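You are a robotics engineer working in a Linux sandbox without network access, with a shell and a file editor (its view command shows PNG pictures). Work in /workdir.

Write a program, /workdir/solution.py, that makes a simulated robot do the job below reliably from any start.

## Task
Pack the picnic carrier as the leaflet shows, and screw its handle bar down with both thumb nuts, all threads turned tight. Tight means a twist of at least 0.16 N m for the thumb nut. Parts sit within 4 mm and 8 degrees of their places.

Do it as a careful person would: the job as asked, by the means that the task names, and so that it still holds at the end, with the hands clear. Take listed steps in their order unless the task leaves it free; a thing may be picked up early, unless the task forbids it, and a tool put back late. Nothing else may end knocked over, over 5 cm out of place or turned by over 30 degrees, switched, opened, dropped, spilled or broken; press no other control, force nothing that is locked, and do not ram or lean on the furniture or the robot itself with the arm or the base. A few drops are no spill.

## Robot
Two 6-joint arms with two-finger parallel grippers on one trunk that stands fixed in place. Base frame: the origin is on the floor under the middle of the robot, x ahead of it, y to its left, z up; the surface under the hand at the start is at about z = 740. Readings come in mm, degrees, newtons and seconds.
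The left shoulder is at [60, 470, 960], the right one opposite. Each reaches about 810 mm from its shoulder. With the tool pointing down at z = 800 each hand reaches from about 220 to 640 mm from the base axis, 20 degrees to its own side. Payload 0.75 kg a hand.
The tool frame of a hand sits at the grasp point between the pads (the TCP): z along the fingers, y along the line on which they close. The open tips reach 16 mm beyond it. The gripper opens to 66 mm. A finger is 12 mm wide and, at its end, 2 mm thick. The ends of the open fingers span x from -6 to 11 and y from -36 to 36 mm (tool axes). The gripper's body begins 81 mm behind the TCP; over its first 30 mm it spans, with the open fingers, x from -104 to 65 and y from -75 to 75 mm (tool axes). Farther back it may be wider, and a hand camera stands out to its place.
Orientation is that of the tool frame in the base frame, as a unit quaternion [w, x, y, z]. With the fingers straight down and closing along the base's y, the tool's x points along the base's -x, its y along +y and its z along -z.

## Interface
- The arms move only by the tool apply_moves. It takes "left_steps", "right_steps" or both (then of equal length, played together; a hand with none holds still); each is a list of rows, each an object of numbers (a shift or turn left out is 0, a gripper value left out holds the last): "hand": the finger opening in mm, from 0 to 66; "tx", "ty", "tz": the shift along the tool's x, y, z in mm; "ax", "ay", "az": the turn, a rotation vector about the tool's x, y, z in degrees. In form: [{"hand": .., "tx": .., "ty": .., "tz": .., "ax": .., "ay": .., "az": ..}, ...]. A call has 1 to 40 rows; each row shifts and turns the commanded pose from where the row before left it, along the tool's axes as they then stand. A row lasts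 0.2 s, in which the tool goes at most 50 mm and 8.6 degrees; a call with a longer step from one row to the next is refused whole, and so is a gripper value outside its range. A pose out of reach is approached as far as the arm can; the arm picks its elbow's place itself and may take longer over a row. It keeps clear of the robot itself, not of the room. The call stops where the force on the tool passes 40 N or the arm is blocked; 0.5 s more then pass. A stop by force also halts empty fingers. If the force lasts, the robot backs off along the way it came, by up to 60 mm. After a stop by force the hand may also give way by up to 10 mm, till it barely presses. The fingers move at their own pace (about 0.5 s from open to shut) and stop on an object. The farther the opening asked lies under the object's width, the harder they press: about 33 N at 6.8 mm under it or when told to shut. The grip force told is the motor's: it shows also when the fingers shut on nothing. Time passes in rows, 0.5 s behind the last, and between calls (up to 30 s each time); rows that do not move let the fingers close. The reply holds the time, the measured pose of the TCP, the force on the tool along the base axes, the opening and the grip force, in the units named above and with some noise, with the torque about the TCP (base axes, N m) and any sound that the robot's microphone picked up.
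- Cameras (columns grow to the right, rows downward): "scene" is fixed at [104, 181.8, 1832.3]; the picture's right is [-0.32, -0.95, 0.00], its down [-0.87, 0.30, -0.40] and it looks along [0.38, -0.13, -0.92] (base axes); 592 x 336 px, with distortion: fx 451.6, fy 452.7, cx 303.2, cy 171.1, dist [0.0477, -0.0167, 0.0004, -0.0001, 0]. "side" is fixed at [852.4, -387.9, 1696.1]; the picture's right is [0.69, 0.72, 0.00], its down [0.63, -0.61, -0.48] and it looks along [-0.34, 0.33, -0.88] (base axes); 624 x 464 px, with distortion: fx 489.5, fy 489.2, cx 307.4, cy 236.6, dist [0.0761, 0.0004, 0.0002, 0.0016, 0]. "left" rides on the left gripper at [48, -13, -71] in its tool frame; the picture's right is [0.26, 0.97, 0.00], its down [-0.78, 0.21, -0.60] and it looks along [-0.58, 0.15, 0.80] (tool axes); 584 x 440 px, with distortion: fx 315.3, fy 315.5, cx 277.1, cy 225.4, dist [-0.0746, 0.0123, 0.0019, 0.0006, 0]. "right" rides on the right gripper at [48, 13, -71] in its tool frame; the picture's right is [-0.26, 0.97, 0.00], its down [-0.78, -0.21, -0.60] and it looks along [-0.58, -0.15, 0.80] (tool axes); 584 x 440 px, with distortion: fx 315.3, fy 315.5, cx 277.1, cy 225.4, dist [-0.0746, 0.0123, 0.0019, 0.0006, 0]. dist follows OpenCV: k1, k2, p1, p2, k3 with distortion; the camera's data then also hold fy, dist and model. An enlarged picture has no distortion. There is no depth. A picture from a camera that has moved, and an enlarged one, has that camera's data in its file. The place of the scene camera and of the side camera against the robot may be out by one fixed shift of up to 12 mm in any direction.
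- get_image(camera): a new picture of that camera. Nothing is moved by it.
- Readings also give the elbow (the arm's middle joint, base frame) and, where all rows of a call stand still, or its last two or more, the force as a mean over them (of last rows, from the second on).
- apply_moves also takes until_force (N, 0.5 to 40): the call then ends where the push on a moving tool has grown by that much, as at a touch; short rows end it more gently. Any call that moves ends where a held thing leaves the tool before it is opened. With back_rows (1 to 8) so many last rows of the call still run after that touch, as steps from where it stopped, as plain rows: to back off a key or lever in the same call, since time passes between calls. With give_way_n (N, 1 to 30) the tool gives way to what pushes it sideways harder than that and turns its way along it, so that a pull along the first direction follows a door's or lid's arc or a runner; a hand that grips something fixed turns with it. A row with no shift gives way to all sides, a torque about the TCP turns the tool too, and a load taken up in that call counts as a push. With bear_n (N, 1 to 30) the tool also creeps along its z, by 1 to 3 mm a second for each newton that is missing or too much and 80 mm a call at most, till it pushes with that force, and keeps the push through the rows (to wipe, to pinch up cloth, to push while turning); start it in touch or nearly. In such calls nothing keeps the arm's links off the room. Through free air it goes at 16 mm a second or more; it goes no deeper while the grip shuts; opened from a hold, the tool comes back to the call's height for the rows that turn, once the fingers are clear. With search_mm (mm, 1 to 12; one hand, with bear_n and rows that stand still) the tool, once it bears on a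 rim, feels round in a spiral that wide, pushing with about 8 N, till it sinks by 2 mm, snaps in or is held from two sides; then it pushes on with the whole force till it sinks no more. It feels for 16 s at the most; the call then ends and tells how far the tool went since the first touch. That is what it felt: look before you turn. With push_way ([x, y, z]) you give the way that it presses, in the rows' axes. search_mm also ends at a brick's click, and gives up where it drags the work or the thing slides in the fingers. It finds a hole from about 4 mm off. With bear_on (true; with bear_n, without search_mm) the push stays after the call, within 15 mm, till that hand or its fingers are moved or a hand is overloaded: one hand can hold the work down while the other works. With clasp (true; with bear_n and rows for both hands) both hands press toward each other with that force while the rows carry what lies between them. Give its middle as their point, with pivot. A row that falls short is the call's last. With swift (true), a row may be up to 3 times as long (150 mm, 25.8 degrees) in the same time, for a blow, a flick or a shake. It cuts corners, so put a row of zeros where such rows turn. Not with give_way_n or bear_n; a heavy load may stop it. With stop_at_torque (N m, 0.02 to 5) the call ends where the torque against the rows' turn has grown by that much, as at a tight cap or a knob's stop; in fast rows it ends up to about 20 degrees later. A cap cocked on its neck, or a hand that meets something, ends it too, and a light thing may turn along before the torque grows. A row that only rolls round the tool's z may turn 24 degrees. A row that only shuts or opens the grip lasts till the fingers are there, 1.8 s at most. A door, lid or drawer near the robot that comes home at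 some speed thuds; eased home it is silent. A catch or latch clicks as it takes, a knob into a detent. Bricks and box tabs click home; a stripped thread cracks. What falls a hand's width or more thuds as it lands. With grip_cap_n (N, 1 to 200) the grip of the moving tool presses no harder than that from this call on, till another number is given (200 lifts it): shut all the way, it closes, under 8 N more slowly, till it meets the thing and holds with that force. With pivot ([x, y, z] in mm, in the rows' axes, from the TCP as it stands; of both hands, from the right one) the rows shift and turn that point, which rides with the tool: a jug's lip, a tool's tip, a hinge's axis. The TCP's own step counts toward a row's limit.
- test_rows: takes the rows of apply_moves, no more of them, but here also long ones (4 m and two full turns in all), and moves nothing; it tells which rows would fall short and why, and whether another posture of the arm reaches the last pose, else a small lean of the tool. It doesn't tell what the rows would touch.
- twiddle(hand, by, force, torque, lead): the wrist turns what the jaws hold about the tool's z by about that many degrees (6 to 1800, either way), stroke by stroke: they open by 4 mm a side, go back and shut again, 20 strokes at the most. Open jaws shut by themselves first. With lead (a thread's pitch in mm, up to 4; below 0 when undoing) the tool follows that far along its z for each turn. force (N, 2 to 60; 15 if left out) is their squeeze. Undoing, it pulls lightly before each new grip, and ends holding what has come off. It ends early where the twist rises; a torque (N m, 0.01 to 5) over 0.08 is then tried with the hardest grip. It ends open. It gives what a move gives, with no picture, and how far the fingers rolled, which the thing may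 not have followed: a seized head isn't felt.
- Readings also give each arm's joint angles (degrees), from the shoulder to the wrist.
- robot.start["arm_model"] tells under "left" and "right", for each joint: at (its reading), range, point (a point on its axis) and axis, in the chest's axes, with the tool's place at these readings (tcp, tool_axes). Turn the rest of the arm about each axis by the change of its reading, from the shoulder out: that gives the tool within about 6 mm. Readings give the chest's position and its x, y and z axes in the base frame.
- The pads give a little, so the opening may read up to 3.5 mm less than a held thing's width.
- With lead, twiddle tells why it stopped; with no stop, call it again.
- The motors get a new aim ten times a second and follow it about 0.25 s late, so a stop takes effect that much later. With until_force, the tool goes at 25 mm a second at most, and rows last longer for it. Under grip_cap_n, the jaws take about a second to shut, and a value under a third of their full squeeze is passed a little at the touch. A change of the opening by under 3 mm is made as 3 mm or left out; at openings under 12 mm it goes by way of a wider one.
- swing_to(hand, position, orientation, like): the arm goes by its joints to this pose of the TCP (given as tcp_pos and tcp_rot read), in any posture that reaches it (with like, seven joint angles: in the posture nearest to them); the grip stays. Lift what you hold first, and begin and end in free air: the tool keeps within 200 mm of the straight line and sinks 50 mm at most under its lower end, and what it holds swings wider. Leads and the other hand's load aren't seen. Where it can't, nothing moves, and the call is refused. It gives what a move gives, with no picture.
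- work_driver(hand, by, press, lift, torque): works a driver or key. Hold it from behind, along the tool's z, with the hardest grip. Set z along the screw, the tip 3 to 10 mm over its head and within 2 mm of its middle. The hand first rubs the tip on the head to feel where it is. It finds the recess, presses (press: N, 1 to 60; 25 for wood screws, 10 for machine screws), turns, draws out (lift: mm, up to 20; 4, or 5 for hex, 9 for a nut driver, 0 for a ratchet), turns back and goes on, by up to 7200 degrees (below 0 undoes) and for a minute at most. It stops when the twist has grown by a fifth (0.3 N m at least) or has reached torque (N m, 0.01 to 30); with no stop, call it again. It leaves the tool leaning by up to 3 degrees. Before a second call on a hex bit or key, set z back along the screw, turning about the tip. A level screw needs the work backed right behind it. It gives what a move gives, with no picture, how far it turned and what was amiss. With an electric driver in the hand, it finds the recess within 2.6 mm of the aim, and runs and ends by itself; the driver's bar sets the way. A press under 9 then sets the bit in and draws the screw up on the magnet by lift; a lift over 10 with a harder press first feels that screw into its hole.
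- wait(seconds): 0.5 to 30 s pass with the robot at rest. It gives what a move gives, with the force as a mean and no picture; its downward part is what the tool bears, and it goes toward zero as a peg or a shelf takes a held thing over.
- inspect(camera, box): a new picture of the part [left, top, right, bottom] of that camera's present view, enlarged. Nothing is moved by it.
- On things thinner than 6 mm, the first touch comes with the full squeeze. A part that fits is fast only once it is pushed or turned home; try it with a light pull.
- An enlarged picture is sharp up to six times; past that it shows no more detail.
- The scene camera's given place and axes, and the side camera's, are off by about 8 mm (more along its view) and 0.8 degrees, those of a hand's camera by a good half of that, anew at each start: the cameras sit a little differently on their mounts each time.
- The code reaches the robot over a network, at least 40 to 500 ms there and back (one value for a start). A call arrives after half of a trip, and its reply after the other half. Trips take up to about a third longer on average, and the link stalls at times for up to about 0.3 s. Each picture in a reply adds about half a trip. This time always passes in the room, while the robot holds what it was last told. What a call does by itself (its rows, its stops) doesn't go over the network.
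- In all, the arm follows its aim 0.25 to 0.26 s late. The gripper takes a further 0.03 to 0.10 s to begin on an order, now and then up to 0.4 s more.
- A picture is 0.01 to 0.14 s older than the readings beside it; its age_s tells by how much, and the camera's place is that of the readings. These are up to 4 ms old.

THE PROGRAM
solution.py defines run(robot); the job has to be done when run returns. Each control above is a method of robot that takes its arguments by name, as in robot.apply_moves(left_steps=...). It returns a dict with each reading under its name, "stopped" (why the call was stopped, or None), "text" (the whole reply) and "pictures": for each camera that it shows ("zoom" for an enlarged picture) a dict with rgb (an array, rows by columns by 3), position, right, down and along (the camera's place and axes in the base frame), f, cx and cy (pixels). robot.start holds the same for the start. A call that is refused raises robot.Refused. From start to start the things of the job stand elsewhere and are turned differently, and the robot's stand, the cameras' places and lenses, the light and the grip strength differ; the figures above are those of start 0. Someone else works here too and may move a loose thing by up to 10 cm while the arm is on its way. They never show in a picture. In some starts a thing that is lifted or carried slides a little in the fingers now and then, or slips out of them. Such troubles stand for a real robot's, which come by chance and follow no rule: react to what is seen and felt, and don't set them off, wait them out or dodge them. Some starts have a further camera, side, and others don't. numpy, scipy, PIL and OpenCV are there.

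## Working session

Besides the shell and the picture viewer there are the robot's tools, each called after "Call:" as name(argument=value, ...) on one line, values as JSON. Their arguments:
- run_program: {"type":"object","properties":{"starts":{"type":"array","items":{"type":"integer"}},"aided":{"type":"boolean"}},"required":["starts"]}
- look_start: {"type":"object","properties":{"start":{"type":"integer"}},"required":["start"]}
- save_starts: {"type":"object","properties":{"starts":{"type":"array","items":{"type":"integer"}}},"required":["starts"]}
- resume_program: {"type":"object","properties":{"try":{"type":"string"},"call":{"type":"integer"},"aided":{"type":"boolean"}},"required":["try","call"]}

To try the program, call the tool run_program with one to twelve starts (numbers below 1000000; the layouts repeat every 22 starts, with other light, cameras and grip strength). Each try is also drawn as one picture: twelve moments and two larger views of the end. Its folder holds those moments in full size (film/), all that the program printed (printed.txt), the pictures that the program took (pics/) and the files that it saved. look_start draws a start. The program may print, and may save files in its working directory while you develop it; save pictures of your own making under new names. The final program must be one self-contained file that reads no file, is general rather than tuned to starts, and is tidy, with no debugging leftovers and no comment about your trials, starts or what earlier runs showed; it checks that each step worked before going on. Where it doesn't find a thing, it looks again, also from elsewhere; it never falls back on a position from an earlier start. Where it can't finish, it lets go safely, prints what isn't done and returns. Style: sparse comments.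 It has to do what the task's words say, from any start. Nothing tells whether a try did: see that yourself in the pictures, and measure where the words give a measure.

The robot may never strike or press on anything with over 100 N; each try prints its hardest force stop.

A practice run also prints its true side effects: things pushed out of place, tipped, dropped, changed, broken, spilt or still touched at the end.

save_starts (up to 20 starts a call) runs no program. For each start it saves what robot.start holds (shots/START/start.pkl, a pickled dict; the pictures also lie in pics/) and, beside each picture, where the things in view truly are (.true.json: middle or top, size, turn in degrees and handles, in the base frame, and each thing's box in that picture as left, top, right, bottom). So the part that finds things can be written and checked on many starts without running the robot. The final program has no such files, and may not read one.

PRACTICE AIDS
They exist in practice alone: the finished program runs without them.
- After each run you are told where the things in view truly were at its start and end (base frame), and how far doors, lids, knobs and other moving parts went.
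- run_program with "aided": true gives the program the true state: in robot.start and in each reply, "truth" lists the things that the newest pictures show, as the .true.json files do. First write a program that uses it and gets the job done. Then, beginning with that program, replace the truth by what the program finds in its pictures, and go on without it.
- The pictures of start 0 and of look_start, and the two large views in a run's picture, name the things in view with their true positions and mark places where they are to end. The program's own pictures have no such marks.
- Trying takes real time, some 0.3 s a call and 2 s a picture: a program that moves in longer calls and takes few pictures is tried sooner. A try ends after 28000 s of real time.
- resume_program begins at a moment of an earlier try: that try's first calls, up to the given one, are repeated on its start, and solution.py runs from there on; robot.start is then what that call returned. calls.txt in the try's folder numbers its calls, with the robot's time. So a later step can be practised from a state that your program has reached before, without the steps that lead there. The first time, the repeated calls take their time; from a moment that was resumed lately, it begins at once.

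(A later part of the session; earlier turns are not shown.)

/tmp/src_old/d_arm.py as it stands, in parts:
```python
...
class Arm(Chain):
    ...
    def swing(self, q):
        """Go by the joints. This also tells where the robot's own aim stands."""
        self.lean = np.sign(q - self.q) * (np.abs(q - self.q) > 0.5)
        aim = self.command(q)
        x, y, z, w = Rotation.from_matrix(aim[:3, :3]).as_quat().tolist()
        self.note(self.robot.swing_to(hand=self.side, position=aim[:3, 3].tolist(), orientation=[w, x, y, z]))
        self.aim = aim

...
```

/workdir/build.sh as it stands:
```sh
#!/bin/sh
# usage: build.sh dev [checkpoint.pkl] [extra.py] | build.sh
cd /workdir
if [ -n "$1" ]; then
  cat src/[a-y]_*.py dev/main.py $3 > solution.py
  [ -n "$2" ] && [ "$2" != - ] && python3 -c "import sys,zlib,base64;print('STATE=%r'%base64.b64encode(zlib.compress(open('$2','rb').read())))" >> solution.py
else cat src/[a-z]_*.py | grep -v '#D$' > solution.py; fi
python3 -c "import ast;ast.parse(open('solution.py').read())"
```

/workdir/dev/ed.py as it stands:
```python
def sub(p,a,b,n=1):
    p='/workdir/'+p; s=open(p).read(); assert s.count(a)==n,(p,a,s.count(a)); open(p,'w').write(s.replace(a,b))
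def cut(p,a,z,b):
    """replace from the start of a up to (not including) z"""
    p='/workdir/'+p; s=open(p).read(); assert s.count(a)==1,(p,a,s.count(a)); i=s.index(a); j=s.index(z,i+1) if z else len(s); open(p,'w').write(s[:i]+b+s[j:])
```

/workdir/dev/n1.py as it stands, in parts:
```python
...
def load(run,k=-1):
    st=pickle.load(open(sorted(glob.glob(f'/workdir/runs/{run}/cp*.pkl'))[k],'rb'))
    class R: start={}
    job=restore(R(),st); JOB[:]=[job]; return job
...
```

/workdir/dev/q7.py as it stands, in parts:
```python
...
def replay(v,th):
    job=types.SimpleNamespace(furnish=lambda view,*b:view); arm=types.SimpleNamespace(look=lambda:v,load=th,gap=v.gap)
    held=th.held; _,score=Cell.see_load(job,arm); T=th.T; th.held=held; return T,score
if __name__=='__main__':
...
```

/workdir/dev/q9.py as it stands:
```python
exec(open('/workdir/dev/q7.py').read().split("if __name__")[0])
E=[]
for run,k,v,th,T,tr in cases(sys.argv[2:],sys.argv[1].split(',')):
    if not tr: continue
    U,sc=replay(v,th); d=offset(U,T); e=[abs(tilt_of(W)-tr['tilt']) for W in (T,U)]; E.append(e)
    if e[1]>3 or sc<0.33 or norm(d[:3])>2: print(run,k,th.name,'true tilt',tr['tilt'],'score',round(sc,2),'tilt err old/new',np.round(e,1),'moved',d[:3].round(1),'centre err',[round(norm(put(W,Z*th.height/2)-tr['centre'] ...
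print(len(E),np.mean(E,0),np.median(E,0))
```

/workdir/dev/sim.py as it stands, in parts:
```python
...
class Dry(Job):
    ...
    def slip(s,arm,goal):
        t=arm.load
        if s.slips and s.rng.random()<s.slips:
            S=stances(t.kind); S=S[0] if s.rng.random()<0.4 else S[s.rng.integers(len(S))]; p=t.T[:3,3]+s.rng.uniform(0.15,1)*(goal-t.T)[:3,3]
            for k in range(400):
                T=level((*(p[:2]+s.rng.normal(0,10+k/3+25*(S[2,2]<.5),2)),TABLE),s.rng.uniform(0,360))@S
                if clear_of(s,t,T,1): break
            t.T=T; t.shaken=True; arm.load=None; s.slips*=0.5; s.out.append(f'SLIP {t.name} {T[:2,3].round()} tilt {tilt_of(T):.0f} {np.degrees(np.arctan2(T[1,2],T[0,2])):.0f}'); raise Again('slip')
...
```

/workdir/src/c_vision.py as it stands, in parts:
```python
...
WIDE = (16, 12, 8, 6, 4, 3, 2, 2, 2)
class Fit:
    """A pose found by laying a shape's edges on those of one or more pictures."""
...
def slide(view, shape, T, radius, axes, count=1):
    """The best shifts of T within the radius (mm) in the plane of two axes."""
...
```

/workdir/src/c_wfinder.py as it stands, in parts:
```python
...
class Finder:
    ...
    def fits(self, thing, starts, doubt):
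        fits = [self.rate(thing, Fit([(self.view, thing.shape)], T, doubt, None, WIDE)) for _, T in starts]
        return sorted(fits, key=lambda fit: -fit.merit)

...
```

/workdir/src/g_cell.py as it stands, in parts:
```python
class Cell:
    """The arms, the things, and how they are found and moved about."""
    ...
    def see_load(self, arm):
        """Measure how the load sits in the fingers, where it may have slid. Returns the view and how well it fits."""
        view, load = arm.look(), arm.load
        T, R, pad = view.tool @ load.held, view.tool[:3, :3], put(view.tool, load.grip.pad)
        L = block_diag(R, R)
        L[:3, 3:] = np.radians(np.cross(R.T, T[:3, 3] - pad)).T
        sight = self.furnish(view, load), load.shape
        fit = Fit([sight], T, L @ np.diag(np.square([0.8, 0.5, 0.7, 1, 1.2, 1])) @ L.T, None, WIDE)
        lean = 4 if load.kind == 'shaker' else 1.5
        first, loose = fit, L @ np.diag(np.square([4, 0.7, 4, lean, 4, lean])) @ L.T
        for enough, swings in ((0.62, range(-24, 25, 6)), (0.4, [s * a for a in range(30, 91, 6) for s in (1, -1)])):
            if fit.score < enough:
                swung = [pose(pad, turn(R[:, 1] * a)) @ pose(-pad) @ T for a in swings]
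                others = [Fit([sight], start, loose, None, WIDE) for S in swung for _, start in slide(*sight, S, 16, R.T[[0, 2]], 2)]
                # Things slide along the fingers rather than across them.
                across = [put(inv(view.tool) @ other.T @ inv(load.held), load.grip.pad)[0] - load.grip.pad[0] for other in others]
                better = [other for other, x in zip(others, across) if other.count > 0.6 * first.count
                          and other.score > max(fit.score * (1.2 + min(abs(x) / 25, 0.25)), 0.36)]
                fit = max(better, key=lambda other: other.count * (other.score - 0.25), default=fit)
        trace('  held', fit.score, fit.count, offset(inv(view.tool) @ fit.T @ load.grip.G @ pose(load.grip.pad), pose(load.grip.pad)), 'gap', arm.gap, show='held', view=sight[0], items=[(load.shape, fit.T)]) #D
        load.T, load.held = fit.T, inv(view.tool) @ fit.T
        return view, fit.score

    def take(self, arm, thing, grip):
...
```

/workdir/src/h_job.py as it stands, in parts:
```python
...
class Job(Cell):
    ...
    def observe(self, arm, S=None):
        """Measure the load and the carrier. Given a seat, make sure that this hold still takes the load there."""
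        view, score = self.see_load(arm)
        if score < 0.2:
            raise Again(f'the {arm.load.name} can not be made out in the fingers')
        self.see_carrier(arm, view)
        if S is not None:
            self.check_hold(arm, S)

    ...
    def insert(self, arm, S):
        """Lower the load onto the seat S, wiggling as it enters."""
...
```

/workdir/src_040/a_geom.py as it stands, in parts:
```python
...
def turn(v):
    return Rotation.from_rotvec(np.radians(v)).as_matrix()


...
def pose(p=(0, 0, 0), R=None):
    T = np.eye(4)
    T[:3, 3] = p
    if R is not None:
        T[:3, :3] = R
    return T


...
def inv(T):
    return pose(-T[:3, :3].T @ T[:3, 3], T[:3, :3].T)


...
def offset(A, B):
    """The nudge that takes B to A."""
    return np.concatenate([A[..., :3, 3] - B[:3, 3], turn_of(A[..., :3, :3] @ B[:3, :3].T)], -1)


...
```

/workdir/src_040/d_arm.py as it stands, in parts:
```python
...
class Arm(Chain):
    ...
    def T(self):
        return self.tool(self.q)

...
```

View /tmp/m.png

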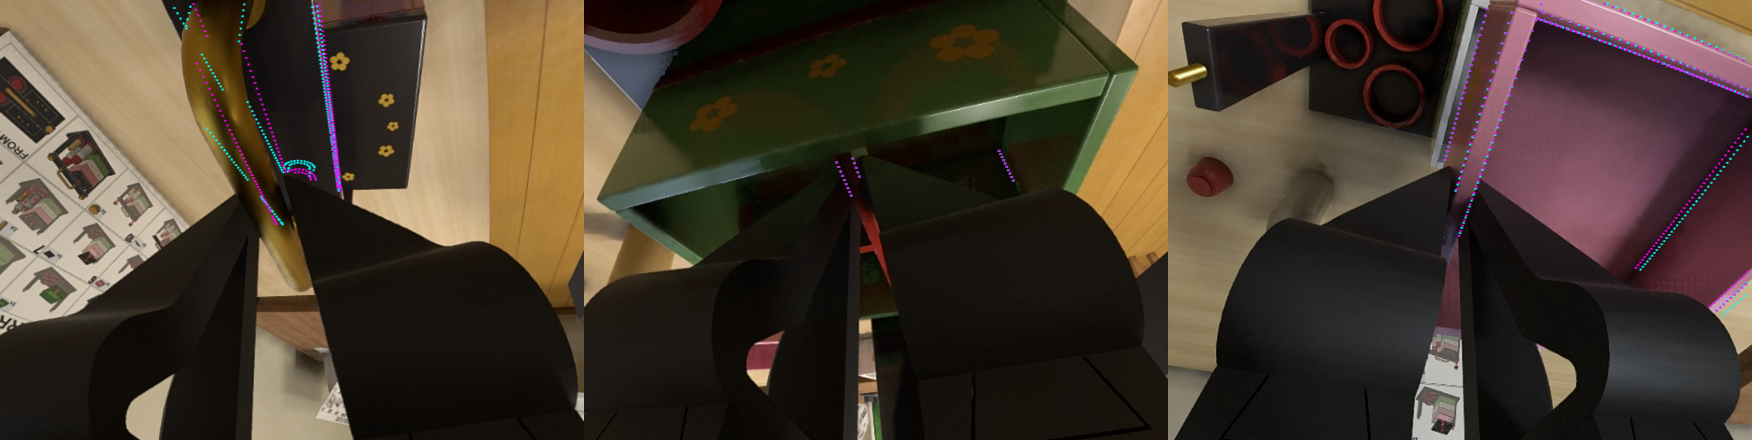

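```bash
cd /workdir && python3 - <<'E'
import sys; sys.path.insert(0,'dev')
from ed import *
p='src/g_cell.py'
cut(p,'''            if fit.score < enough:''','''                fit = max(better,''','''            if fit.score < enough and first.count > 40:
                swung = [pose(pad, turn(R[:, 1] * a)) @ pose(-pad) @ T for a in swings]
                others = [Fit([sight], start, loose, None, WIDE) for S in swung for _, start in slide(*sight, S, 16, R.T[[0, 2]], 2)]
                # Things slide along the fingers rather than across them, and seldom swing.
                pads = pose(load.grip.pad)
                slips = [np.abs(offset(inv(view.tool) @ other.T @ inv(load.held) @ pads, pads)) for other in others]
                better = [other for other, slip in zip(others, slips) if other.count > 0.6 * first.count
                          and other.score > max(fit.score * (1.1 + min(slip[0] / 15 + slip[4] / 40, 0.35)), 0.36)]
''')
sub(p,'''Returns the view and how well it fits."""''','''Returns the view and the fit."""''')
sub(p,'''        return view, fit.score
''','''        return view, fit
''')
p='src/h_job.py'
sub(p,'''        view, score = self.see_load(arm)
        if score < 0.2:''','''        view, fit = self.see_load(arm)
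        if fit.score < 0.2 and fit.count > 40:''')
sub('dev/q7.py','_,score=Cell.see_load(job,arm);','score=Cell.see_load(job,arm)[1].score;')
E
sed -i 's/norm(d\[:3\])>2:/norm(d[:3])>1.2:/; s/\[round(norm(put(W,Z\*th.height\/2)-tr\[.centre.\]),1) for W in (T,U)\]/[(put(W,Z*th.height\/2)-tr["centre"]).round(1) for W in (T,U)]/; s/if e\[1\]>3 or sc<0.33 or/if e[1]>e[0]+1.5 or/' dev/q9.py
(timeout 570 python3 dev/q9.py shaker,tier,lid,divider,flask,cup,nut,bar 041 > /tmp/a.txt 2>&1 & timeout 570 python3 dev/q9.py shaker,tier,lid,divider,flask,cup,nut,bar 042 > /tmp/b.txt 2>&1; wait); cat /tmp/a.txt; echo; cat /tmp/b.txt
```

```text
041_start38 292 shaker true tilt 2 score 0.71 tilt err old/new [0.  0.5] moved [-0.1  0.3  1.3] centre err [array([-1.5,  3.1,  0.4]), array([-1.8,  3.6,  1.6])]
041_start40 239 white tier true tilt 0 score 0.73 tilt err old/new [1. 1.] moved [ 0.2 -0.7 -1. ] centre err [array([3.3, 2.3, 2.6]), array([3.9, 1.8, 1.6])]
041_start40 644 nut true tilt 0 score 0.52 tilt err old/new [0.4 0.6] moved [0.6 0.1 1.3] centre err [array([ 1.5,  1.9, -0.5]), array([2.1, 1.9, 0.9])]
041_start41 155 green tier true tilt 2 score 0.64 tilt err old/new [0.4 0.2] moved [ 0.9 -0.8 -4.4] centre err [array([-3.8, -1.5,  5.3]), array([-3.3, -2.5,  0.8])]
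041_start41 478 bar true tilt 1 score 0.65 tilt err old/new [0. 0.] moved [0.3 0.5 2.2] centre err [array([-2.2, -4.2, -1.6]), array([-2. , -3.7,  0.6])]
041_start41 480 bar true tilt 1 score 0.67 tilt err old/new [0.8 0.4] moved [-0.1  0.4  1.5] centre err [array([-2.7, -3.4, -1.2]), array([-2.6, -3.1,  0.3])]
041_start44 77 nut true tilt 0 score 0.53 tilt err old/new [0.6 5.5] moved [-1.1 -1.  -0.9] centre err [array([ 6.5, -0.5, -0. ]), array([ 5.9, -1. , -1. ])]
041_start44 226 white tier true tilt 4 score 0.69 tilt err old/new [0.1 0.7] moved [-0.1  0.  -4.4] centre err [array([ 5.4, -1.6,  2.3]), array([ 5.3, -1.3, -2.1])]
041_start45 140 green tier true tilt 1 score 0.55 tilt err old/new [3. 0.] moved [-0.7  0.1  2.4] centre err [array([-0.9,  0.1, -1.3]), array([0.2, 0.1, 1.1])]
041_start45 287 shaker true tilt 12 score 0.74 tilt err old/new [25.6  0.3] moved [  0.  -29.2 -20. ] centre err [array([ 0.1, 10.9, 12.5]), array([ 0.4, -0.9, -0.2])]
041_start45 291 shaker true tilt 38 score 0.67 tilt err old/new [37.4  1.2] moved [-5.1 45.4  9.5] centre err [array([  2.5, -22. ,   0.6]), array([ 0.3, -0.3,  2.1])]
041_start45 501 flask true tilt 4 score 0.61 tilt err old/new [0.1 0.1] moved [-0.1  0.1  1.2] centre err [array([ 0.3,  0.1, -0.4]), array([0.2, 0.2, 0.8])]
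041_start46 442 lid true tilt 1 score 0.59 tilt err old/new [0.3 0.5] moved [ 1.2 -0.9 -0. ] centre err [array([5.9, 5. , 1.5]), array([7.1, 3.8, 1.5])]
041_start46 527 lid true tilt 2 score 0.56 tilt err old/new [0.5 0.6] moved [ 1.4 -1.1 -0. ] centre err [array([5.7, 4.5, 1.4]), array([7.2, 3.1, 1.3])]
041_start46 689 lid true tilt 3 score 0.55 tilt err old/new [0.3 0.9] moved [ 1.5 -1.3  0.2] centre err [array([5.1, 5. , 1.7]), array([6.6, 3.3, 1.9])]
041_start47 144 green tier true tilt 5 score 0.53 tilt err old/new [0.6 0.3] moved [ 4.8 -1.1 -2.4] centre err [array([-6.3,  5.1,  0.2]), array([-1.5,  4.1, -2.2])]
041_start47 529 bar true tilt 4 score 0.39 tilt err old/new [ 1.9 13.9] moved [-0.3 -1.5  4. ] centre err [array([  0.8,  -4.1, -21.5]), array([  1.5,  -0.8, -18.5])]
041_start47 541 bar true tilt 3 score 0.3 tilt err old/new [2.7 1.7] moved [  2.5   1.3 -15.5] centre err [array([ 2.3,  7.2, -6.6]), array([  5.4,   8.4, -22.1])]
041_start47 544 bar true tilt 3 score 0.53 tilt err old/new [2.  1.4] moved [-1.6 -1.5  1.4] centre err [array([ 2.6,  6.8, -6.5]), array([ 1. ,  5. , -5.1])]
668 [0.82 0.75] [0.34 0.34]

042_start46 559 bar true tilt 1 score 0.73 tilt err old/new [0.3 0.5] moved [0.1 0.7 2. ] centre err [array([ 5.6,  4.2, -1.1]), array([5.7, 4.8, 0.9])]
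042_start46 585 nut true tilt 1 score 0.36 tilt err old/new [0.3 0.4] moved [-1.  -0.1 -1.1] centre err [array([ 4.8,  4.2, -0.1]), array([ 3.9,  4.1, -1.1])]
042_start52 225 green tier true tilt 6 score 0.63 tilt err old/new [0.7 0.7] moved [-0.2  0.2  1.3] centre err [array([-0.2, -0.6, -1.2]), array([-0.4, -0.4,  0.1])]
042_start52 228 green tier true tilt 0 score 0.67 tilt err old/new [0.1 0.9] moved [-0.2  1.4  1.9] centre err [array([-0.1, -0.9, -0.6]), array([-0.3,  0.1,  1.3])]
042_start54 448 shaker true tilt 3 score 0.56 tilt err old/new [47.9  0.2] moved [-26.2  52.7 -15.6] centre err [array([ 16.3, -22.3,   2.1]), array([3.8, 3.6, 1.2])]
042_start54 487 shaker true tilt 1 score 0.55 tilt err old/new [37.2  0.1] moved [-23.5  45.7 -11.9] centre err [array([ 16.1, -20.1,   4.2]), array([4. , 3.9, 0.8])]
042_start55 220 green tier true tilt 0 score 0.61 tilt err old/new [0.5 0.6] moved [ 0.  -1.   1.5] centre err [array([-2.3,  1.5, -1. ]), array([-2.2,  0.8,  0.5])]
042_start55 280 white tier true tilt 0 score 0.69 tilt err old/new [0.1 0.3] moved [ 0.1 -0.7  1. ] centre err [array([-2.6,  1.9, -0.7]), array([-2.6,  1.4,  0.3])]
042_start58 55 nut true tilt 0 score 0.45 tilt err old/new [0.2 0.3] moved [ 0.  -0.7  1.7] centre err [array([ 3.7,  0.5, -0.7]), array([ 3.7, -0.3,  1. ])]
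042_start58 402 shaker true tilt 3 score 0.48 tilt err old/new [29.1  0.5] moved [-22.2  35.   -5. ] centre err [array([ 15.5, -19.1,   3.1]), array([ 4.7, -1.4,  4.2])]
042_start58 406 shaker true tilt 31 score 0.63 tilt err old/new [30.5  0.9] moved [-33.4 -21.1  13.9] centre err [array([18.9,  9.4, -8.1]), array([ 2.8, -0.7,  0.4])]
042_start58 444 shaker true tilt 86 score 0.6 tilt err old/new [3.7 2.2] moved [ 0.3 -1.1 -3.3] centre err [array([ 3.3, -4.5,  2. ]), array([ 3.1, -5.5, -0.2])]
042_start58 463 shaker true tilt 21 score 0.42 tilt err old/new [12.7  0.4] moved [-0.8 15.5  2.3] centre err [array([ 3.7, -9.4,  1. ]), array([ 3.4, -2.7,  0.9])]
042_start59 151 green tier true tilt 1 score 0.69 tilt err old/new [0.2 0.8] moved [ 0.  -0.9  1.3] centre err [array([-3.8,  0.3, -1.4]), array([-3.8, -0.3, -0.1])]
042_start60 354 flask true tilt 1 score 0.62 tilt err old/new [0.  0.3] moved [-0.   0.1  1.3] centre err [array([-2.3,  2.8,  0.2]), array([-2.3,  2.5,  1.5])]
042_start61 521 bar true tilt 1 score 0.68 tilt err old/new [0.3 2. ] moved [0.  0.4 0.8] centre err [array([-2.4,  0.1, -2. ]), array([-2.5, -0.2, -1.2])]
495 [0.7  0.39] [0.33 0.33]
```

```bash
cd /workdir && ./build.sh dev && cp -r src src_043
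```

```text
(no output)
```

Call:
run_program(starts=[57,62,63,66,67,69,70,71,72,73,76,81], aided=true)

```text
start 57: the program ran to its end; ended at 1631 s after 1003 calls; force stops 0; side effects: none; picture: runs/043_start57/film.png
truly, at the start (base frame, mm): carrier frame middle [424.0, 6.0, 836.0], turned 175.0 degrees; green tier middle [629.0, 323.0, 763.0], turned 20.0 degrees; white tier middle [368.0, 376.0, 763.0], turned -53.0 degrees; pink tier middle [586.0, 170.0, 763.0], turned -90.0 degrees; cross divider middle [513.0, -167.0, 755.0], turned 57.0 degrees; tier lid middle [363.0, 205.0, 754.0], turned -126.0 degrees; sake flask middle [638.0, -140.0, 798.0], turned 40.0 degrees; sake cup middle [379.0, -167.0, 754.0], turned 140.0 degrees; sake flask middle [288.0, -214.0, 798.0], turned -35.0 degrees; sake cup middle [669.0, -364.0, 754.0], turned 41.0 degrees; spice shaker middle [349.0, -356.0, 780.0], turned -8.0 degrees; handle bar middle [481.0, -440.0, 765.0], turned 52.0 degrees; thumb nut middle [293.0, -108.0, 748.0], turned -50.0 degrees; thumb nut middle [395.0, -286.0, 748.0], turned -146.0 degrees
truly, at the end (base frame, mm): carrier frame middle [396.0, 28.0, 836.0], turned -132.0 degrees; green tier middle [427.0, 62.0, 778.0], turned 48.0 degrees; white tier middle [428.0, 62.0, 820.0], turned -133.0 degrees; pink tier middle [428.0, 63.0, 862.0], turned -133.0 degrees; cross divider middle [428.0, 61.0, 778.0], turned 47.0 degrees; tier lid middle [429.0, 63.0, 895.0], turned 47.0 degrees; sake flask middle [339.0, 15.0, 812.0], turned -62.0 degrees; sake cup middle [390.0, -29.0, 864.0], turned -144.0 degrees; sake flask middle [389.0, -29.0, 812.0], turned 57.0 degrees; sake cup middle [339.0, 16.0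, 864.0], turned 58.0 degrees; spice shaker middle [334.0, -39.0, 794.0], turned 152.0 degrees; handle bar middle [395.0, 27.0, 938.0], turned 48.0 degrees; thumb nut middle [476.0, 116.0, 931.0], turned -29.0 degrees; thumb nut middle [316.0, -60.0, 931.0], turned 21.0 degrees
FINISHED real 1227
RSS 342 calls 1004 time 1631.1
END []

start 62: the program ran to its end; ended at 1493 s after 757 calls; force stops 0; side effects: none; picture: runs/043_start62/film.png
truly, at the start (base frame, mm): carrier frame middle [440.0, 19.0, 836.0], turned 0.0 degrees; green tier middle [710.0, 406.0, 763.0], turned -113.0 degrees; white tier middle [493.0, 476.0, 763.0], turned 91.0 degrees; pink tier middle [579.0, 211.0, 763.0], turned 115.0 degrees; cross divider middle [320.0, -211.0, 755.0], turned 107.0 degrees; tier lid middle [351.0, 276.0, 754.0], turned -60.0 degrees; sake flask middle [643.0, 81.0, 798.0], turned -142.0 degrees; sake cup middle [495.0, -104.0, 754.0], turned -64.0 degrees; sake flask middle [487.0, -200.0, 798.0], turned -159.0 degrees; sake cup middle [628.0, -90.0, 754.0], turned -44.0 degrees; spice shaker middle [631.0, -278.0, 780.0], turned -107.0 degrees; handle bar middle [461.0, -372.0, 765.0], turned -14.0 degrees; thumb nut middle [280.0, -84.0, 748.0], turned 77.0 degrees; thumb nut middle [413.0, -100.0, 748.0], turned 81.0 degrees
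truly, at the end (base frame, mm): carrier frame middle [337.0, -21.0, 836.0], turned 87.0 degrees; green tier middle [334.0, -68.0, 778.0], turned 176.0 degrees; white tier middle [334.0, -69.0, 820.0], turned -3.0 degrees; pink tier middle [334.0, -68.0, 862.0], turned -3.0 degrees; cross divider middle [334.0, -69.0, 778.0], turned -94.0 degrees; tier lid middle [333.0, -68.0, 895.0], turned -3.0 degrees; sake flask middle [373.0, 24.0, 812.0], turned -40.0 degrees; sake cup middle [371.0, 23.0, 864.0], turned -21.0 degrees; sake flask middle [306.0, 28.0, 812.0], turned -57.0 degrees; sake cup middle [307.0, 28.0, 864.0], turned 163.0 degrees; spice shaker middle [342.0, 70.0, 794.0], turned -51.0 degrees; handle bar middle [336.0, -22.0, 938.0], turned 87.0 degrees; thumb nut middle [330.0, -140.0, 931.0], turned 92.0 degrees; thumb nut middle [344.0, 98.0, 931.0], turned 125.0 degrees
FINISHED real 1126
RSS 352 calls 758 time 1493.0
END []

start 63: the program ran to its end; ended at 1561 s after 798 calls; force stops 0; side effects: none; picture: runs/043_start63/film.png
truly, at the start (base frame, mm): carrier frame middle [490.0, -32.0, 836.0], turned -87.0 degrees; green tier middle [689.0, 368.0, 763.0], turned -21.0 degrees; white tier middle [440.0, 441.0, 763.0], turned 16.0 degrees; pink tier middle [490.0, 209.0, 763.0], turned -90.0 degrees; cross divider middle [386.0, -302.0, 755.0], turned -107.0 degrees; tier lid middle [304.0, 121.0, 754.0], turned -173.0 degrees; sake flask middle [338.0, -106.0, 798.0], turned 105.0 degrees; sake cup middle [300.0, -3.0, 754.0], turned 155.0 degrees; sake flask middle [631.0, -332.0, 798.0], turned 88.0 degrees; sake cup middle [533.0, -232.0, 754.0], turned 127.0 degrees; spice shaker middle [378.0,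 -469.0, 780.0], turned -166.0 degrees; handle bar middle [593.0, -496.0, 765.0], turned -4.0 degrees; thumb nut middle [648.0, -128.0, 748.0], turned 12.0 degrees; thumb nut middle [655.0, -426.0, 748.0], turned -134.0 degrees
truly, at the end (base frame, mm): carrier frame middle [379.0, -107.0, 836.0], turned -16.0 degrees; green tier middle [335.0, -94.0, 778.0], turned -106.0 degrees; white tier middle [334.0, -94.0, 820.0], turned 164.0 degrees; pink tier middle [335.0, -94.0, 862.0], turned 164.0 degrees; cross divider middle [336.0, -94.0, 778.0], turned 164.0 degrees; tier lid middle [335.0, -94.0, 895.0], turned 75.0 degrees; sake flask middle [435.0, -88.0, 812.0], turned -47.0 degrees; sake cup middle [435.0, -88.0, 864.0], turned -28.0 degrees; sake flask middle [415.0, -152.0, 812.0], turned 27.0 degrees; sake cup middle [416.0, -151.0, 864.0], turned 20.0 degrees; spice shaker middle [467.0, -131.0, 794.0], turned 138.0 degrees; handle bar middle [380.0, -107.0, 938.0], turned -16.0 degrees; thumb nut middle [494.0, -139.0, 931.0], turned -149.0 degrees; thumb nut middle [265.0, -75.0, 931.0], turned 85.0 degrees
FINISHED real 1103
RSS 338 calls 799 time 1560.9
END []

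start 66: the program ran to its end; ended at 1634 s after 799 calls; force stops 0; side effects: none; picture: runs/043_start66/film.png
truly, at the start (base frame, mm): carrier frame middle [502.0, 53.0, 836.0], turned -94.0 degrees; green tier middle [604.0, 469.0, 763.0], turned -87.0 degrees; white tier middle [440.0, 424.0, 763.0], turned 6.0 degrees; pink tier middle [591.0, 286.0, 763.0], turned 99.0 degrees; cross divider middle [347.0, -39.0, 755.0], turned -85.0 degrees; tier lid middle [442.0, 265.0, 754.0], turned -86.0 degrees; sake flask middle [632.0, -129.0, 798.0], turned -117.0 degrees; sake cup middle [663.0, -335.0, 754.0], turned 130.0 degrees; sake flask middle [658.0, -40.0, 798.0], turned 7.0 degrees; sake cup middle [360.0, -164.0, 754.0], turned 135.0 degrees; spice shaker middle [493.0, -141.0, 780.0], turned 19.0 degrees; handle bar middle [443.0, -394.0, 765.0], turned 28.0 degrees; thumb nut middle [288.0, -178.0, 748.0], turned -65.0 degrees; thumb nut middle [508.0, -239.0, 748.0], turned 47.0 degrees
truly, at the end (base frame, mm): carrier frame middle [353.0, 3.0, 836.0], turned -90.0 degrees; green tier middle [354.0, 49.0, 778.0], turned -1.0 degrees; white tier middle [355.0, 50.0, 820.0], turned 90.0 degrees; pink tier middle [354.0, 50.0, 862.0], turned 90.0 degrees; cross divider middle [355.0, 49.0, 778.0], turned 89.0 degrees; tier lid middle [354.0, 51.0, 895.0], turned -90.0 degrees; sake flask middle [321.0, -43.0, 812.0], turned -3.0 degrees; sake cup middle [321.0, -44.0, 864.0], turned -171.0 degrees; sake flask middle [386.0, -44.0, 812.0], turned -85.0 degrees; sake cup middle [386.0, -44.0, 864.0], turned 12.0 degrees; spice shaker middle [352.0, -88.0, 794.0], turned -87.0 degrees; handle bar middle [353.0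, 3.0, 938.0], turned 89.0 degrees; thumb nut middle [354.0, 122.0, 931.0], turned 174.0 degrees; thumb nut middle [352.0, -116.0, 931.0], turned -171.0 degrees
FINISHED real 1181
RSS 341 calls 800 time 1633.7
END []

start 67: the program ran to its end; ended at 1389 s after 754 calls; force stops 0; side effects: none; picture: runs/043_start67/film.png
truly, at the start (base frame, mm): carrier frame middle [431.0, 146.0, 836.0], turned 66.0 degrees; green tier middle [594.0, 617.0, 763.0], turned 42.0 degrees; white tier middle [335.0, 600.0, 763.0], turned -166.0 degrees; pink tier middle [600.0, 419.0, 763.0], turned -171.0 degrees; cross divider middle [330.0, -94.0, 755.0], turned 73.0 degrees; tier lid middle [431.0, 409.0, 754.0], turned -129.0 degrees; sake flask middle [624.0, 309.0, 798.0], turned 82.0 degrees; sake cup middle [595.0, 46.0, 754.0], turned -57.0 degrees; sake flask middle [503.0, -111.0, 798.0], turned 5.0 degrees; sake cup middle [607.0, 130.0, 754.0], turned -119.0 degrees; spice shaker middle [393.0, -350.0, 780.0], turned 159.0 degrees; handle bar middle [550.0, -233.0, 765.0], turned -4.0 degrees; thumb nut middle [517.0, -373.0, 748.0], turned -61.0 degrees; thumb nut middle [364.0, -216.0, 748.0], turned -22.0 degrees
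truly, at the end (base frame, mm): carrier frame middle [338.0, 2.0, 836.0], turned 90.0 degrees; green tier middle [339.0, -45.0, 778.0], turned -90.0 degrees; white tier middle [339.0, -45.0, 820.0], turned -90.0 degrees; pink tier middle [339.0, -45.0, 862.0], turned 90.0 degrees; cross divider middle [338.0, -44.0, 778.0], turned -90.0 degrees; tier lid middle [338.0, -46.0, 895.0], turned -90.0 degrees; sake flask middle [372.0, 49.0, 812.0], turned 173.0 degrees; sake cup middle [371.0, 49.0, 864.0], turned 109.0 degrees; sake flask middle [304.0, 48.0, 812.0], turned 65.0 degrees; sake cup middle [305.0, 49.0, 864.0], turned -163.0 degrees; spice shaker middle [338.0, 93.0, 794.0], turned -163.0 degrees; handle bar middle [339.0, 1.0, 938.0], turned 90.0 degrees; thumb nut middle [337.0, 121.0, 931.0], turned 21.0 degrees; thumb nut middle [339.0, -117.0, 931.0], turned -38.0 degrees
FINISHED real 1060
RSS 348 calls 755 time 1389.4
END []

start 69: the program ran to its end; ended at 1443 s after 764 calls; force stops 0; side effects: none; picture: runs/043_start69/film.png
truly, at the start (base frame, mm): carrier frame middle [499.0, 38.0, 836.0], turned 146.0 degrees; green tier middle [624.0, 478.0, 763.0], turned -38.0 degrees; white tier middle [428.0, 435.0, 763.0], turned -133.0 degrees; pink tier middle [557.0, 278.0, 763.0], turned -95.0 degrees; cross divider middle [549.0, -266.0, 755.0], turned 99.0 degrees; tier lid middle [372.0, 271.0, 754.0], turned -172.0 degrees; sake flask middle [322.0, -172.0, 798.0], turned 1.0 degrees; sake cup middle [372.0, -297.0, 754.0], turned 139.0 degrees; sake flask middle [388.0, -205.0, 798.0], turned 78.0 degrees; sake cup middle [455.0, -372.0, 754.0], turned -2.0 degrees; spice shaker middle [604.0, -400.0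, 780.0], turned 96.0 degrees; handle bar middle [700.0, -341.0, 765.0], turned 70.0 degrees; thumb nut middle [637.0, -131.0, 748.0], turned -117.0 degrees; thumb nut middle [518.0, -130.0, 748.0], turned 90.0 degrees
truly, at the end (base frame, mm): carrier frame middle [401.0, 16.0, 836.0], turned -106.0 degrees; green tier middle [414.0, 60.0, 778.0], turned -16.0 degrees; white tier middle [413.0, 60.0, 820.0], turned 74.0 degrees; pink tier middle [414.0, 60.0, 862.0], turned -106.0 degrees; cross divider middle [414.0, 59.0, 778.0], turned 164.0 degrees; tier lid middle [414.0, 60.0, 895.0], turned 164.0 degrees; sake flask middle [357.0, -20.0, 812.0], turned -29.0 degrees; sake cup middle [356.0, -20.0, 864.0], turned 69.0 degrees; sake cup middle [419.0, -39.0, 864.0], turned -17.0 degrees; spice shaker middle [376.0, -72.0, 794.0], turned -10.0 degrees; handle bar middle [399.0, 15.0, 938.0], turned 74.0 degrees; thumb nut middle [433.0, 130.0, 931.0], turned -13.0 degrees; thumb nut middle [368.0, -99.0, 931.0], turned -70.0 degrees
FINISHED real 1061
RSS 350 calls 765 time 1443.0
END []

start 70: the program ran to its end; ended at 2897 s after 1221 calls; force stops 1, the hardest at 43 N; side effects: none; picture: runs/043_start70/film.png
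truly, at the start (base frame, mm): carrier frame middle [394.0, -10.0, 836.0], turned 178.0 degrees; green tier middle [578.0, 336.0, 763.0], turned 119.0 degrees; white tier middle [361.0, 351.0, 763.0], turned 35.0 degrees; pink tier middle [531.0, 172.0, 763.0], turned 93.0 degrees; cross divider middle [314.0, -342.0, 755.0], turned 9.0 degrees; tier lid middle [331.0, 170.0, 754.0], turned 143.0 degrees; sake flask middle [561.0, -200.0, 798.0], turned -141.0 degrees; sake cup middle [588.0, -22.0, 754.0], turned 172.0 degrees; sake flask middle [325.0, -183.0, 798.0], turned 71.0 degrees; sake cup middle [440.0, -249.0, 754.0], turned -87.0 degrees; spice shaker middle [407.0, -350.0, 780.0], turned 17.0 degrees; handle bar middle [496.0, -519.0, 765.0], turned -52.0 degrees; thumb nut middle [419.0, -157.0, 748.0], turned -6.0 degrees; thumb nut middle [242.0, -136.0, 748.0], turned -60.0 degrees; leaflet middle [745.0, -60.0, 873.0], turned -92.0 degrees
truly, at the end (base frame, mm): carrier frame middle [374.0, -87.0, 836.0], turned 163.0 degrees; green tier middle [420.0, -101.0, 778.0], turned 163.0 degrees; white tier middle [420.0, -102.0, 820.0], turned -107.0 degrees; pink tier middle [420.0, -102.0, 862.0], turned 73.0 degrees; tier lid middle [421.0, -103.0, 895.0], turned -107.0 degrees; sake flask middle [339.0, -41.0, 812.0], turned 62.0 degrees; sake cup middle [320.0, -106.0, 864.0], turned 12.0 degrees; sake flask middle [319.0, -105.0, 812.0], turned 100.0 degrees; sake cup middle [339.0, -41.0, 864.0], turned 134.0 degrees; spice shaker middle [287.0, -59.0, 794.0], turned 171.0 degrees; handle bar middle [375.0, -87.0, 938.0], turned 163.0 degrees; thumb nut middle [260.0, -52.0, 931.0], turned -153.0 degrees; thumb nut middle [488.0, -122.0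, 936.0], turned -96.0 degrees
Trouble('no grip takes the nut where it is')
RSS 347 calls 1222 time 2896.9
END ['nut']

start 71: the program ran to its end; ended at 1589 s after 833 calls; force stops 0; side effects: none; picture: runs/043_start71/film.png
truly, at the start (base frame, mm): carrier frame middle [463.0, 0.0, 836.0], turned 104.0 degrees; green tier middle [680.0, 508.0, 763.0], turned -36.0 degrees; white tier middle [358.0, 448.0, 763.0], turned 28.0 degrees; pink tier middle [664.0, 265.0, 763.0], turned -120.0 degrees; cross divider middle [308.0, -252.0, 755.0], turned -3.0 degrees; tier lid middle [351.0, 265.0, 754.0], turned 148.0 degrees; sake flask middle [480.0, -191.0, 798.0], turned -116.0 degrees; sake cup middle [637.0, -122.0, 754.0], turned -180.0 degrees; sake flask middle [529.0, -286.0, 798.0], turned 6.0 degrees; sake cup middle [291.0, -39.0, 754.0], turned 113.0 degrees; spice shaker middle [397.0, -193.0, 780.0], turned 43.0 degrees; handle bar middle [550.0, -394.0, 765.0], turned 7.0 degrees; thumb nut middle [421.0, -319.0, 748.0], turned 103.0 degrees; thumb nut middle [593.0, -188.0, 748.0], turned 105.0 degrees
truly, at the end (base frame, mm): carrier frame middle [361.0, 2.0, 836.0], turned -75.0 degrees; green tier middle [349.0, 48.0, 778.0], turned 15.0 degrees; white tier middle [349.0, 48.0, 820.0], turned 15.0 degrees; pink tier middle [349.0, 48.0, 862.0], turned -75.0 degrees; cross divider middle [349.0, 48.0, 778.0], turned -165.0 degrees; tier lid middle [349.0, 48.0, 895.0], turned 105.0 degrees; sake flask middle [342.0, -52.0, 812.0], turned -131.0 degrees; sake cup middle [405.0, -35.0, 864.0], turned 76.0 degrees; sake flask middle [405.0, -35.0, 812.0], turned -174.0 degrees; sake cup middle [342.0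, -52.0, 864.0], turned -111.0 degrees; spice shaker middle [385.0, -85.0, 794.0], turned -62.0 degrees; handle bar middle [362.0, 1.0, 938.0], turned 106.0 degrees; thumb nut middle [330.0, 117.0, 931.0], turned 125.0 degrees; thumb nut middle [393.0, -113.0, 931.0], turned 12.0 degrees
FINISHED real 1155
RSS 350 calls 834 time 1588.8
END []

start 72: the program ran to its end; ended at 3251 s after 1472 calls; force stops 0; side effects: none; picture: runs/043_start72/film.png
truly, at the start (base frame, mm): carrier frame middle [478.0, 117.0, 836.0], turned -5.0 degrees; green tier middle [528.0, 480.0, 763.0], turned -43.0 degrees; white tier middle [354.0, 501.0, 763.0], turned 160.0 degrees; pink tier middle [518.0, 304.0, 763.0], turned 172.0 degrees; cross divider middle [321.0, -155.0, 755.0], turned 12.0 degrees; tier lid middle [325.0, 284.0, 754.0], turned -178.0 degrees; sake flask middle [323.0, -273.0, 798.0], turned 48.0 degrees; sake cup middle [419.0, -13.0, 754.0], turned -155.0 degrees; sake flask middle [554.0, -142.0, 798.0], turned 115.0 degrees; sake cup middle [674.0, -248.0, 754.0], turned 140.0 degrees; spice shaker middle [429.0, -129.0, 780.0], turned -116.0 degrees; handle bar middle [413.0, -363.0, 765.0], turned 178.0 degrees; thumb nut middle [500.0, -14.0, 748.0], turned 145.0 degrees; thumb nut middle [603.0, -51.0, 748.0], turned 161.0 degrees
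truly, at the end (base frame, mm): carrier frame middle [360.0, 1.0, 836.0], turned -76.0 degrees; green tier middle [349.0, 47.0, 778.0], turned 14.0 degrees; white tier middle [349.0, 47.0, 820.0], turned 104.0 degrees; pink tier middle [349.0, 47.0, 862.0], turned 14.0 degrees; tier lid middle [348.0, 47.0, 895.0], turned -166.0 degrees; sake flask middle [339.0, -51.0, 812.0], turned 10.0 degrees; sake cup middle [339.0, -52.0, 864.0], turned 157.0 degrees; sake flask middle [402.0, -37.0, 812.0], turned -66.0 degrees; sake cup middle [403.0, -37.0, 864.0], turned -115.0 degrees; spice shaker middle [382.0, -88.0, 794.0], turned 133.0 degrees; handle bar middle [542.0, -183.0, 752.0], turned -149.0 degrees; thumb nut middle [577.0, -280.0, 748.0], turned 115.0 degrees; thumb nut middle [519.0, 167.0, 748.0], turned -169.0 degrees
Trouble('the bar is nowhere to be seen')
RSS 357 calls 1473 time 3250.7
END ['bar', 'nut', 'nut']

start 73: the program ran to its end; ended at 1745 s after 956 calls; force stops 0; side effects: none; picture: runs/043_start73/film.png
truly, at the start (base frame, mm): carrier frame middle [516.0, 6.0, 836.0], turned -25.0 degrees; green tier middle [638.0, 462.0, 763.0], turned -98.0 degrees; white tier middle [463.0, 460.0, 763.0], turned -122.0 degrees; pink tier middle [630.0, 238.0, 763.0], turned -61.0 degrees; cross divider middle [412.0, -224.0, 755.0], turned -87.0 degrees; tier lid middle [393.0, 217.0, 754.0], turned -151.0 degrees; sake flask middle [322.0, -213.0, 798.0], turned 2.0 degrees; sake cup middle [563.0, -153.0, 754.0], turned 97.0 degrees; sake flask middle [631.0, -284.0, 798.0], turned 50.0 degrees; sake cup middle [479.0, -333.0, 754.0], turned -173.0 degrees; spice shaker middle [678.0, -142.0, 780.0], turned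 -116.0 degrees; handle bar middle [579.0, -480.0, 765.0], turned 150.0 degrees; thumb nut middle [508.0, -263.0, 748.0], turned -126.0 degrees; thumb nut middle [334.0, -66.0, 748.0], turned -108.0 degrees
truly, at the end (base frame, mm): carrier frame middle [356.0, 17.0, 836.0], turned -91.0 degrees; green tier middle [357.0, 63.0, 778.0], turned -1.0 degrees; white tier middle [358.0, 63.0, 820.0], turned -91.0 degrees; pink tier middle [357.0, 64.0, 862.0], turned -1.0 degrees; cross divider middle [358.0, 63.0, 778.0], turned 179.0 degrees; tier lid middle [356.0, 63.0, 895.0], turned -91.0 degrees; sake flask middle [323.0, -29.0, 812.0], turned 31.0 degrees; sake cup middle [389.0, -29.0, 864.0], turned -176.0 degrees; sake flask middle [389.0, -29.0, 812.0], turned -41.0 degrees; sake cup middle [323.0, -29.0, 864.0], turned -99.0 degrees; spice shaker middle [355.0, -74.0, 794.0], turned -127.0 degrees; handle bar middle [355.0, 16.0, 938.0], turned -91.0 degrees; thumb nut middle [354.0, -102.0, 931.0], turned -2.0 degrees; thumb nut middle [358.0, 136.0, 931.0], turned 49.0 degrees
FINISHED real 1266
RSS 344 calls 957 time 1744.6
END []

start 76: the program ran to its end; ended at 1563 s after 790 calls; force stops 0; side effects: none; picture: runs/043_start76/film.png
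truly, at the start (base frame, mm): carrier frame middle [431.0, 75.0, 836.0], turned 151.0 degrees; green tier middle [642.0, 473.0, 763.0], turned 104.0 degrees; white tier middle [390.0, 535.0, 763.0], turned -99.0 degrees; pink tier middle [614.0, 319.0, 763.0], turned -72.0 degrees; cross divider middle [516.0, -206.0, 755.0], turned 3.0 degrees; tier lid middle [383.0, 288.0, 754.0], turned -115.0 degrees; sake flask middle [427.0, -415.0, 798.0], turned 8.0 degrees; sake cup middle [397.0, -105.0, 754.0], turned 99.0 degrees; sake flask middle [292.0, -283.0, 798.0], turned -172.0 degrees; sake cup middle [637.0, 160.0, 754.0], turned -125.0 degrees; spice shaker middle [618.0, -106.0, 780.0], turned -149.0 degrees; handle bar middle [477.0, -350.0, 765.0], turned 0.0 degrees; thumb nut middle [616.0, -241.0, 748.0], turned 143.0 degrees; thumb nut middle [321.0, -213.0, 748.0], turned 111.0 degrees
truly, at the end (base frame, mm): carrier frame middle [354.0, -4.0, 836.0], turned -75.0 degrees; green tier middle [342.0, 42.0, 778.0], turned -165.0 degrees; white tier middle [342.0, 42.0, 820.0], turned -165.0 degrees; pink tier middle [342.0, 42.0, 862.0], turned -75.0 degrees; cross divider middle [343.0, 42.0, 778.0], turned -75.0 degrees; tier lid middle [341.0, 42.0, 895.0], turned -165.0 degrees; sake flask middle [397.0, -42.0, 812.0], turned 8.0 degrees; sake cup middle [333.0, -57.0, 864.0], turned 165.0 degrees; sake flask middle [334.0, -57.0, 812.0], turned -66.0 degrees; sake cup middle [397.0, -41.0, 864.0], turned 175.0 degrees; spice shaker middle [376.0, -92.0, 794.0], turned 123.0 degrees; handle bar middle [353.0, -3.0, 938.0], turned 104.0 degrees; thumb nut middle [324.0, 112.0, 931.0], turned 28.0 degrees; thumb nut middle [384.0, -119.0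, 931.0], turned 172.0 degrees
FINISHED real 1124
RSS 332 calls 791 time 1562.5
END []

start 81: the program ran to its end; ended at 1330 s after 789 calls; force stops 0; side effects: none; picture: runs/043_start81/film.png
truly, at the start (base frame, mm): carrier frame middle [352.0, 39.0, 836.0], turned -90.0 degrees; green tier middle [623.0, 435.0, 763.0], turned 158.0 degrees; white tier middle [370.0, 450.0, 763.0], turned -79.0 degrees; pink tier middle [469.0, 261.0, 763.0], turned -106.0 degrees; cross divider middle [367.0, -155.0, 755.0], turned -90.0 degrees; tier lid middle [319.0, 268.0, 754.0], turned -90.0 degrees; sake flask middle [504.0, -82.0, 798.0], turned 88.0 degrees; sake cup middle [510.0, -199.0, 754.0], turned 10.0 degrees; sake flask middle [597.0, 139.0, 798.0], turned 125.0 degrees; sake cup middle [376.0, -267.0, 754.0], turned -105.0 degrees; spice shaker middle [481.0, 118.0, 780.0], turned 58.0 degrees; handle bar middle [409.0, -443.0, 765.0], turned 47.0 degrees; thumb nut middle [742.0, -277.0, 748.0], turned 45.0 degrees; thumb nut middle [622.0, -386.0, 748.0], turned -4.0 degrees
truly, at the end (base frame, mm): carrier frame middle [342.0, 40.0, 836.0], turned -90.0 degrees; green tier middle [342.0, 87.0, 778.0], turned 180.0 degrees; white tier middle [342.0, 87.0, 820.0], turned -90.0 degrees; pink tier middle [342.0, 88.0, 862.0], turned 180.0 degrees; cross divider middle [342.0, 87.0, 778.0], turned -90.0 degrees; tier lid middle [342.0, 88.0, 895.0], turned -90.0 degrees; sake flask middle [308.0, -8.0, 812.0], turned 13.0 degrees; sake cup middle [309.0, -7.0, 864.0], turned 70.0 degrees; sake flask middle [374.0, -7.0, 812.0], turned -175.0 degrees; sake cup middle [374.0, -8.0, 864.0], turned -15.0 degrees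; spice shaker middle [342.0, -51.0, 794.0], turned 118.0 degrees; handle bar middle [341.0, 39.0, 938.0], turned 90.0 degrees; thumb nut middle [341.0, -79.0, 931.0], turned 17.0 degrees; thumb nut middle [343.0, 159.0, 931.0], turned 54.0 degrees
FINISHED real 1060
RSS 343 calls 790 time 1329.8
END []
```

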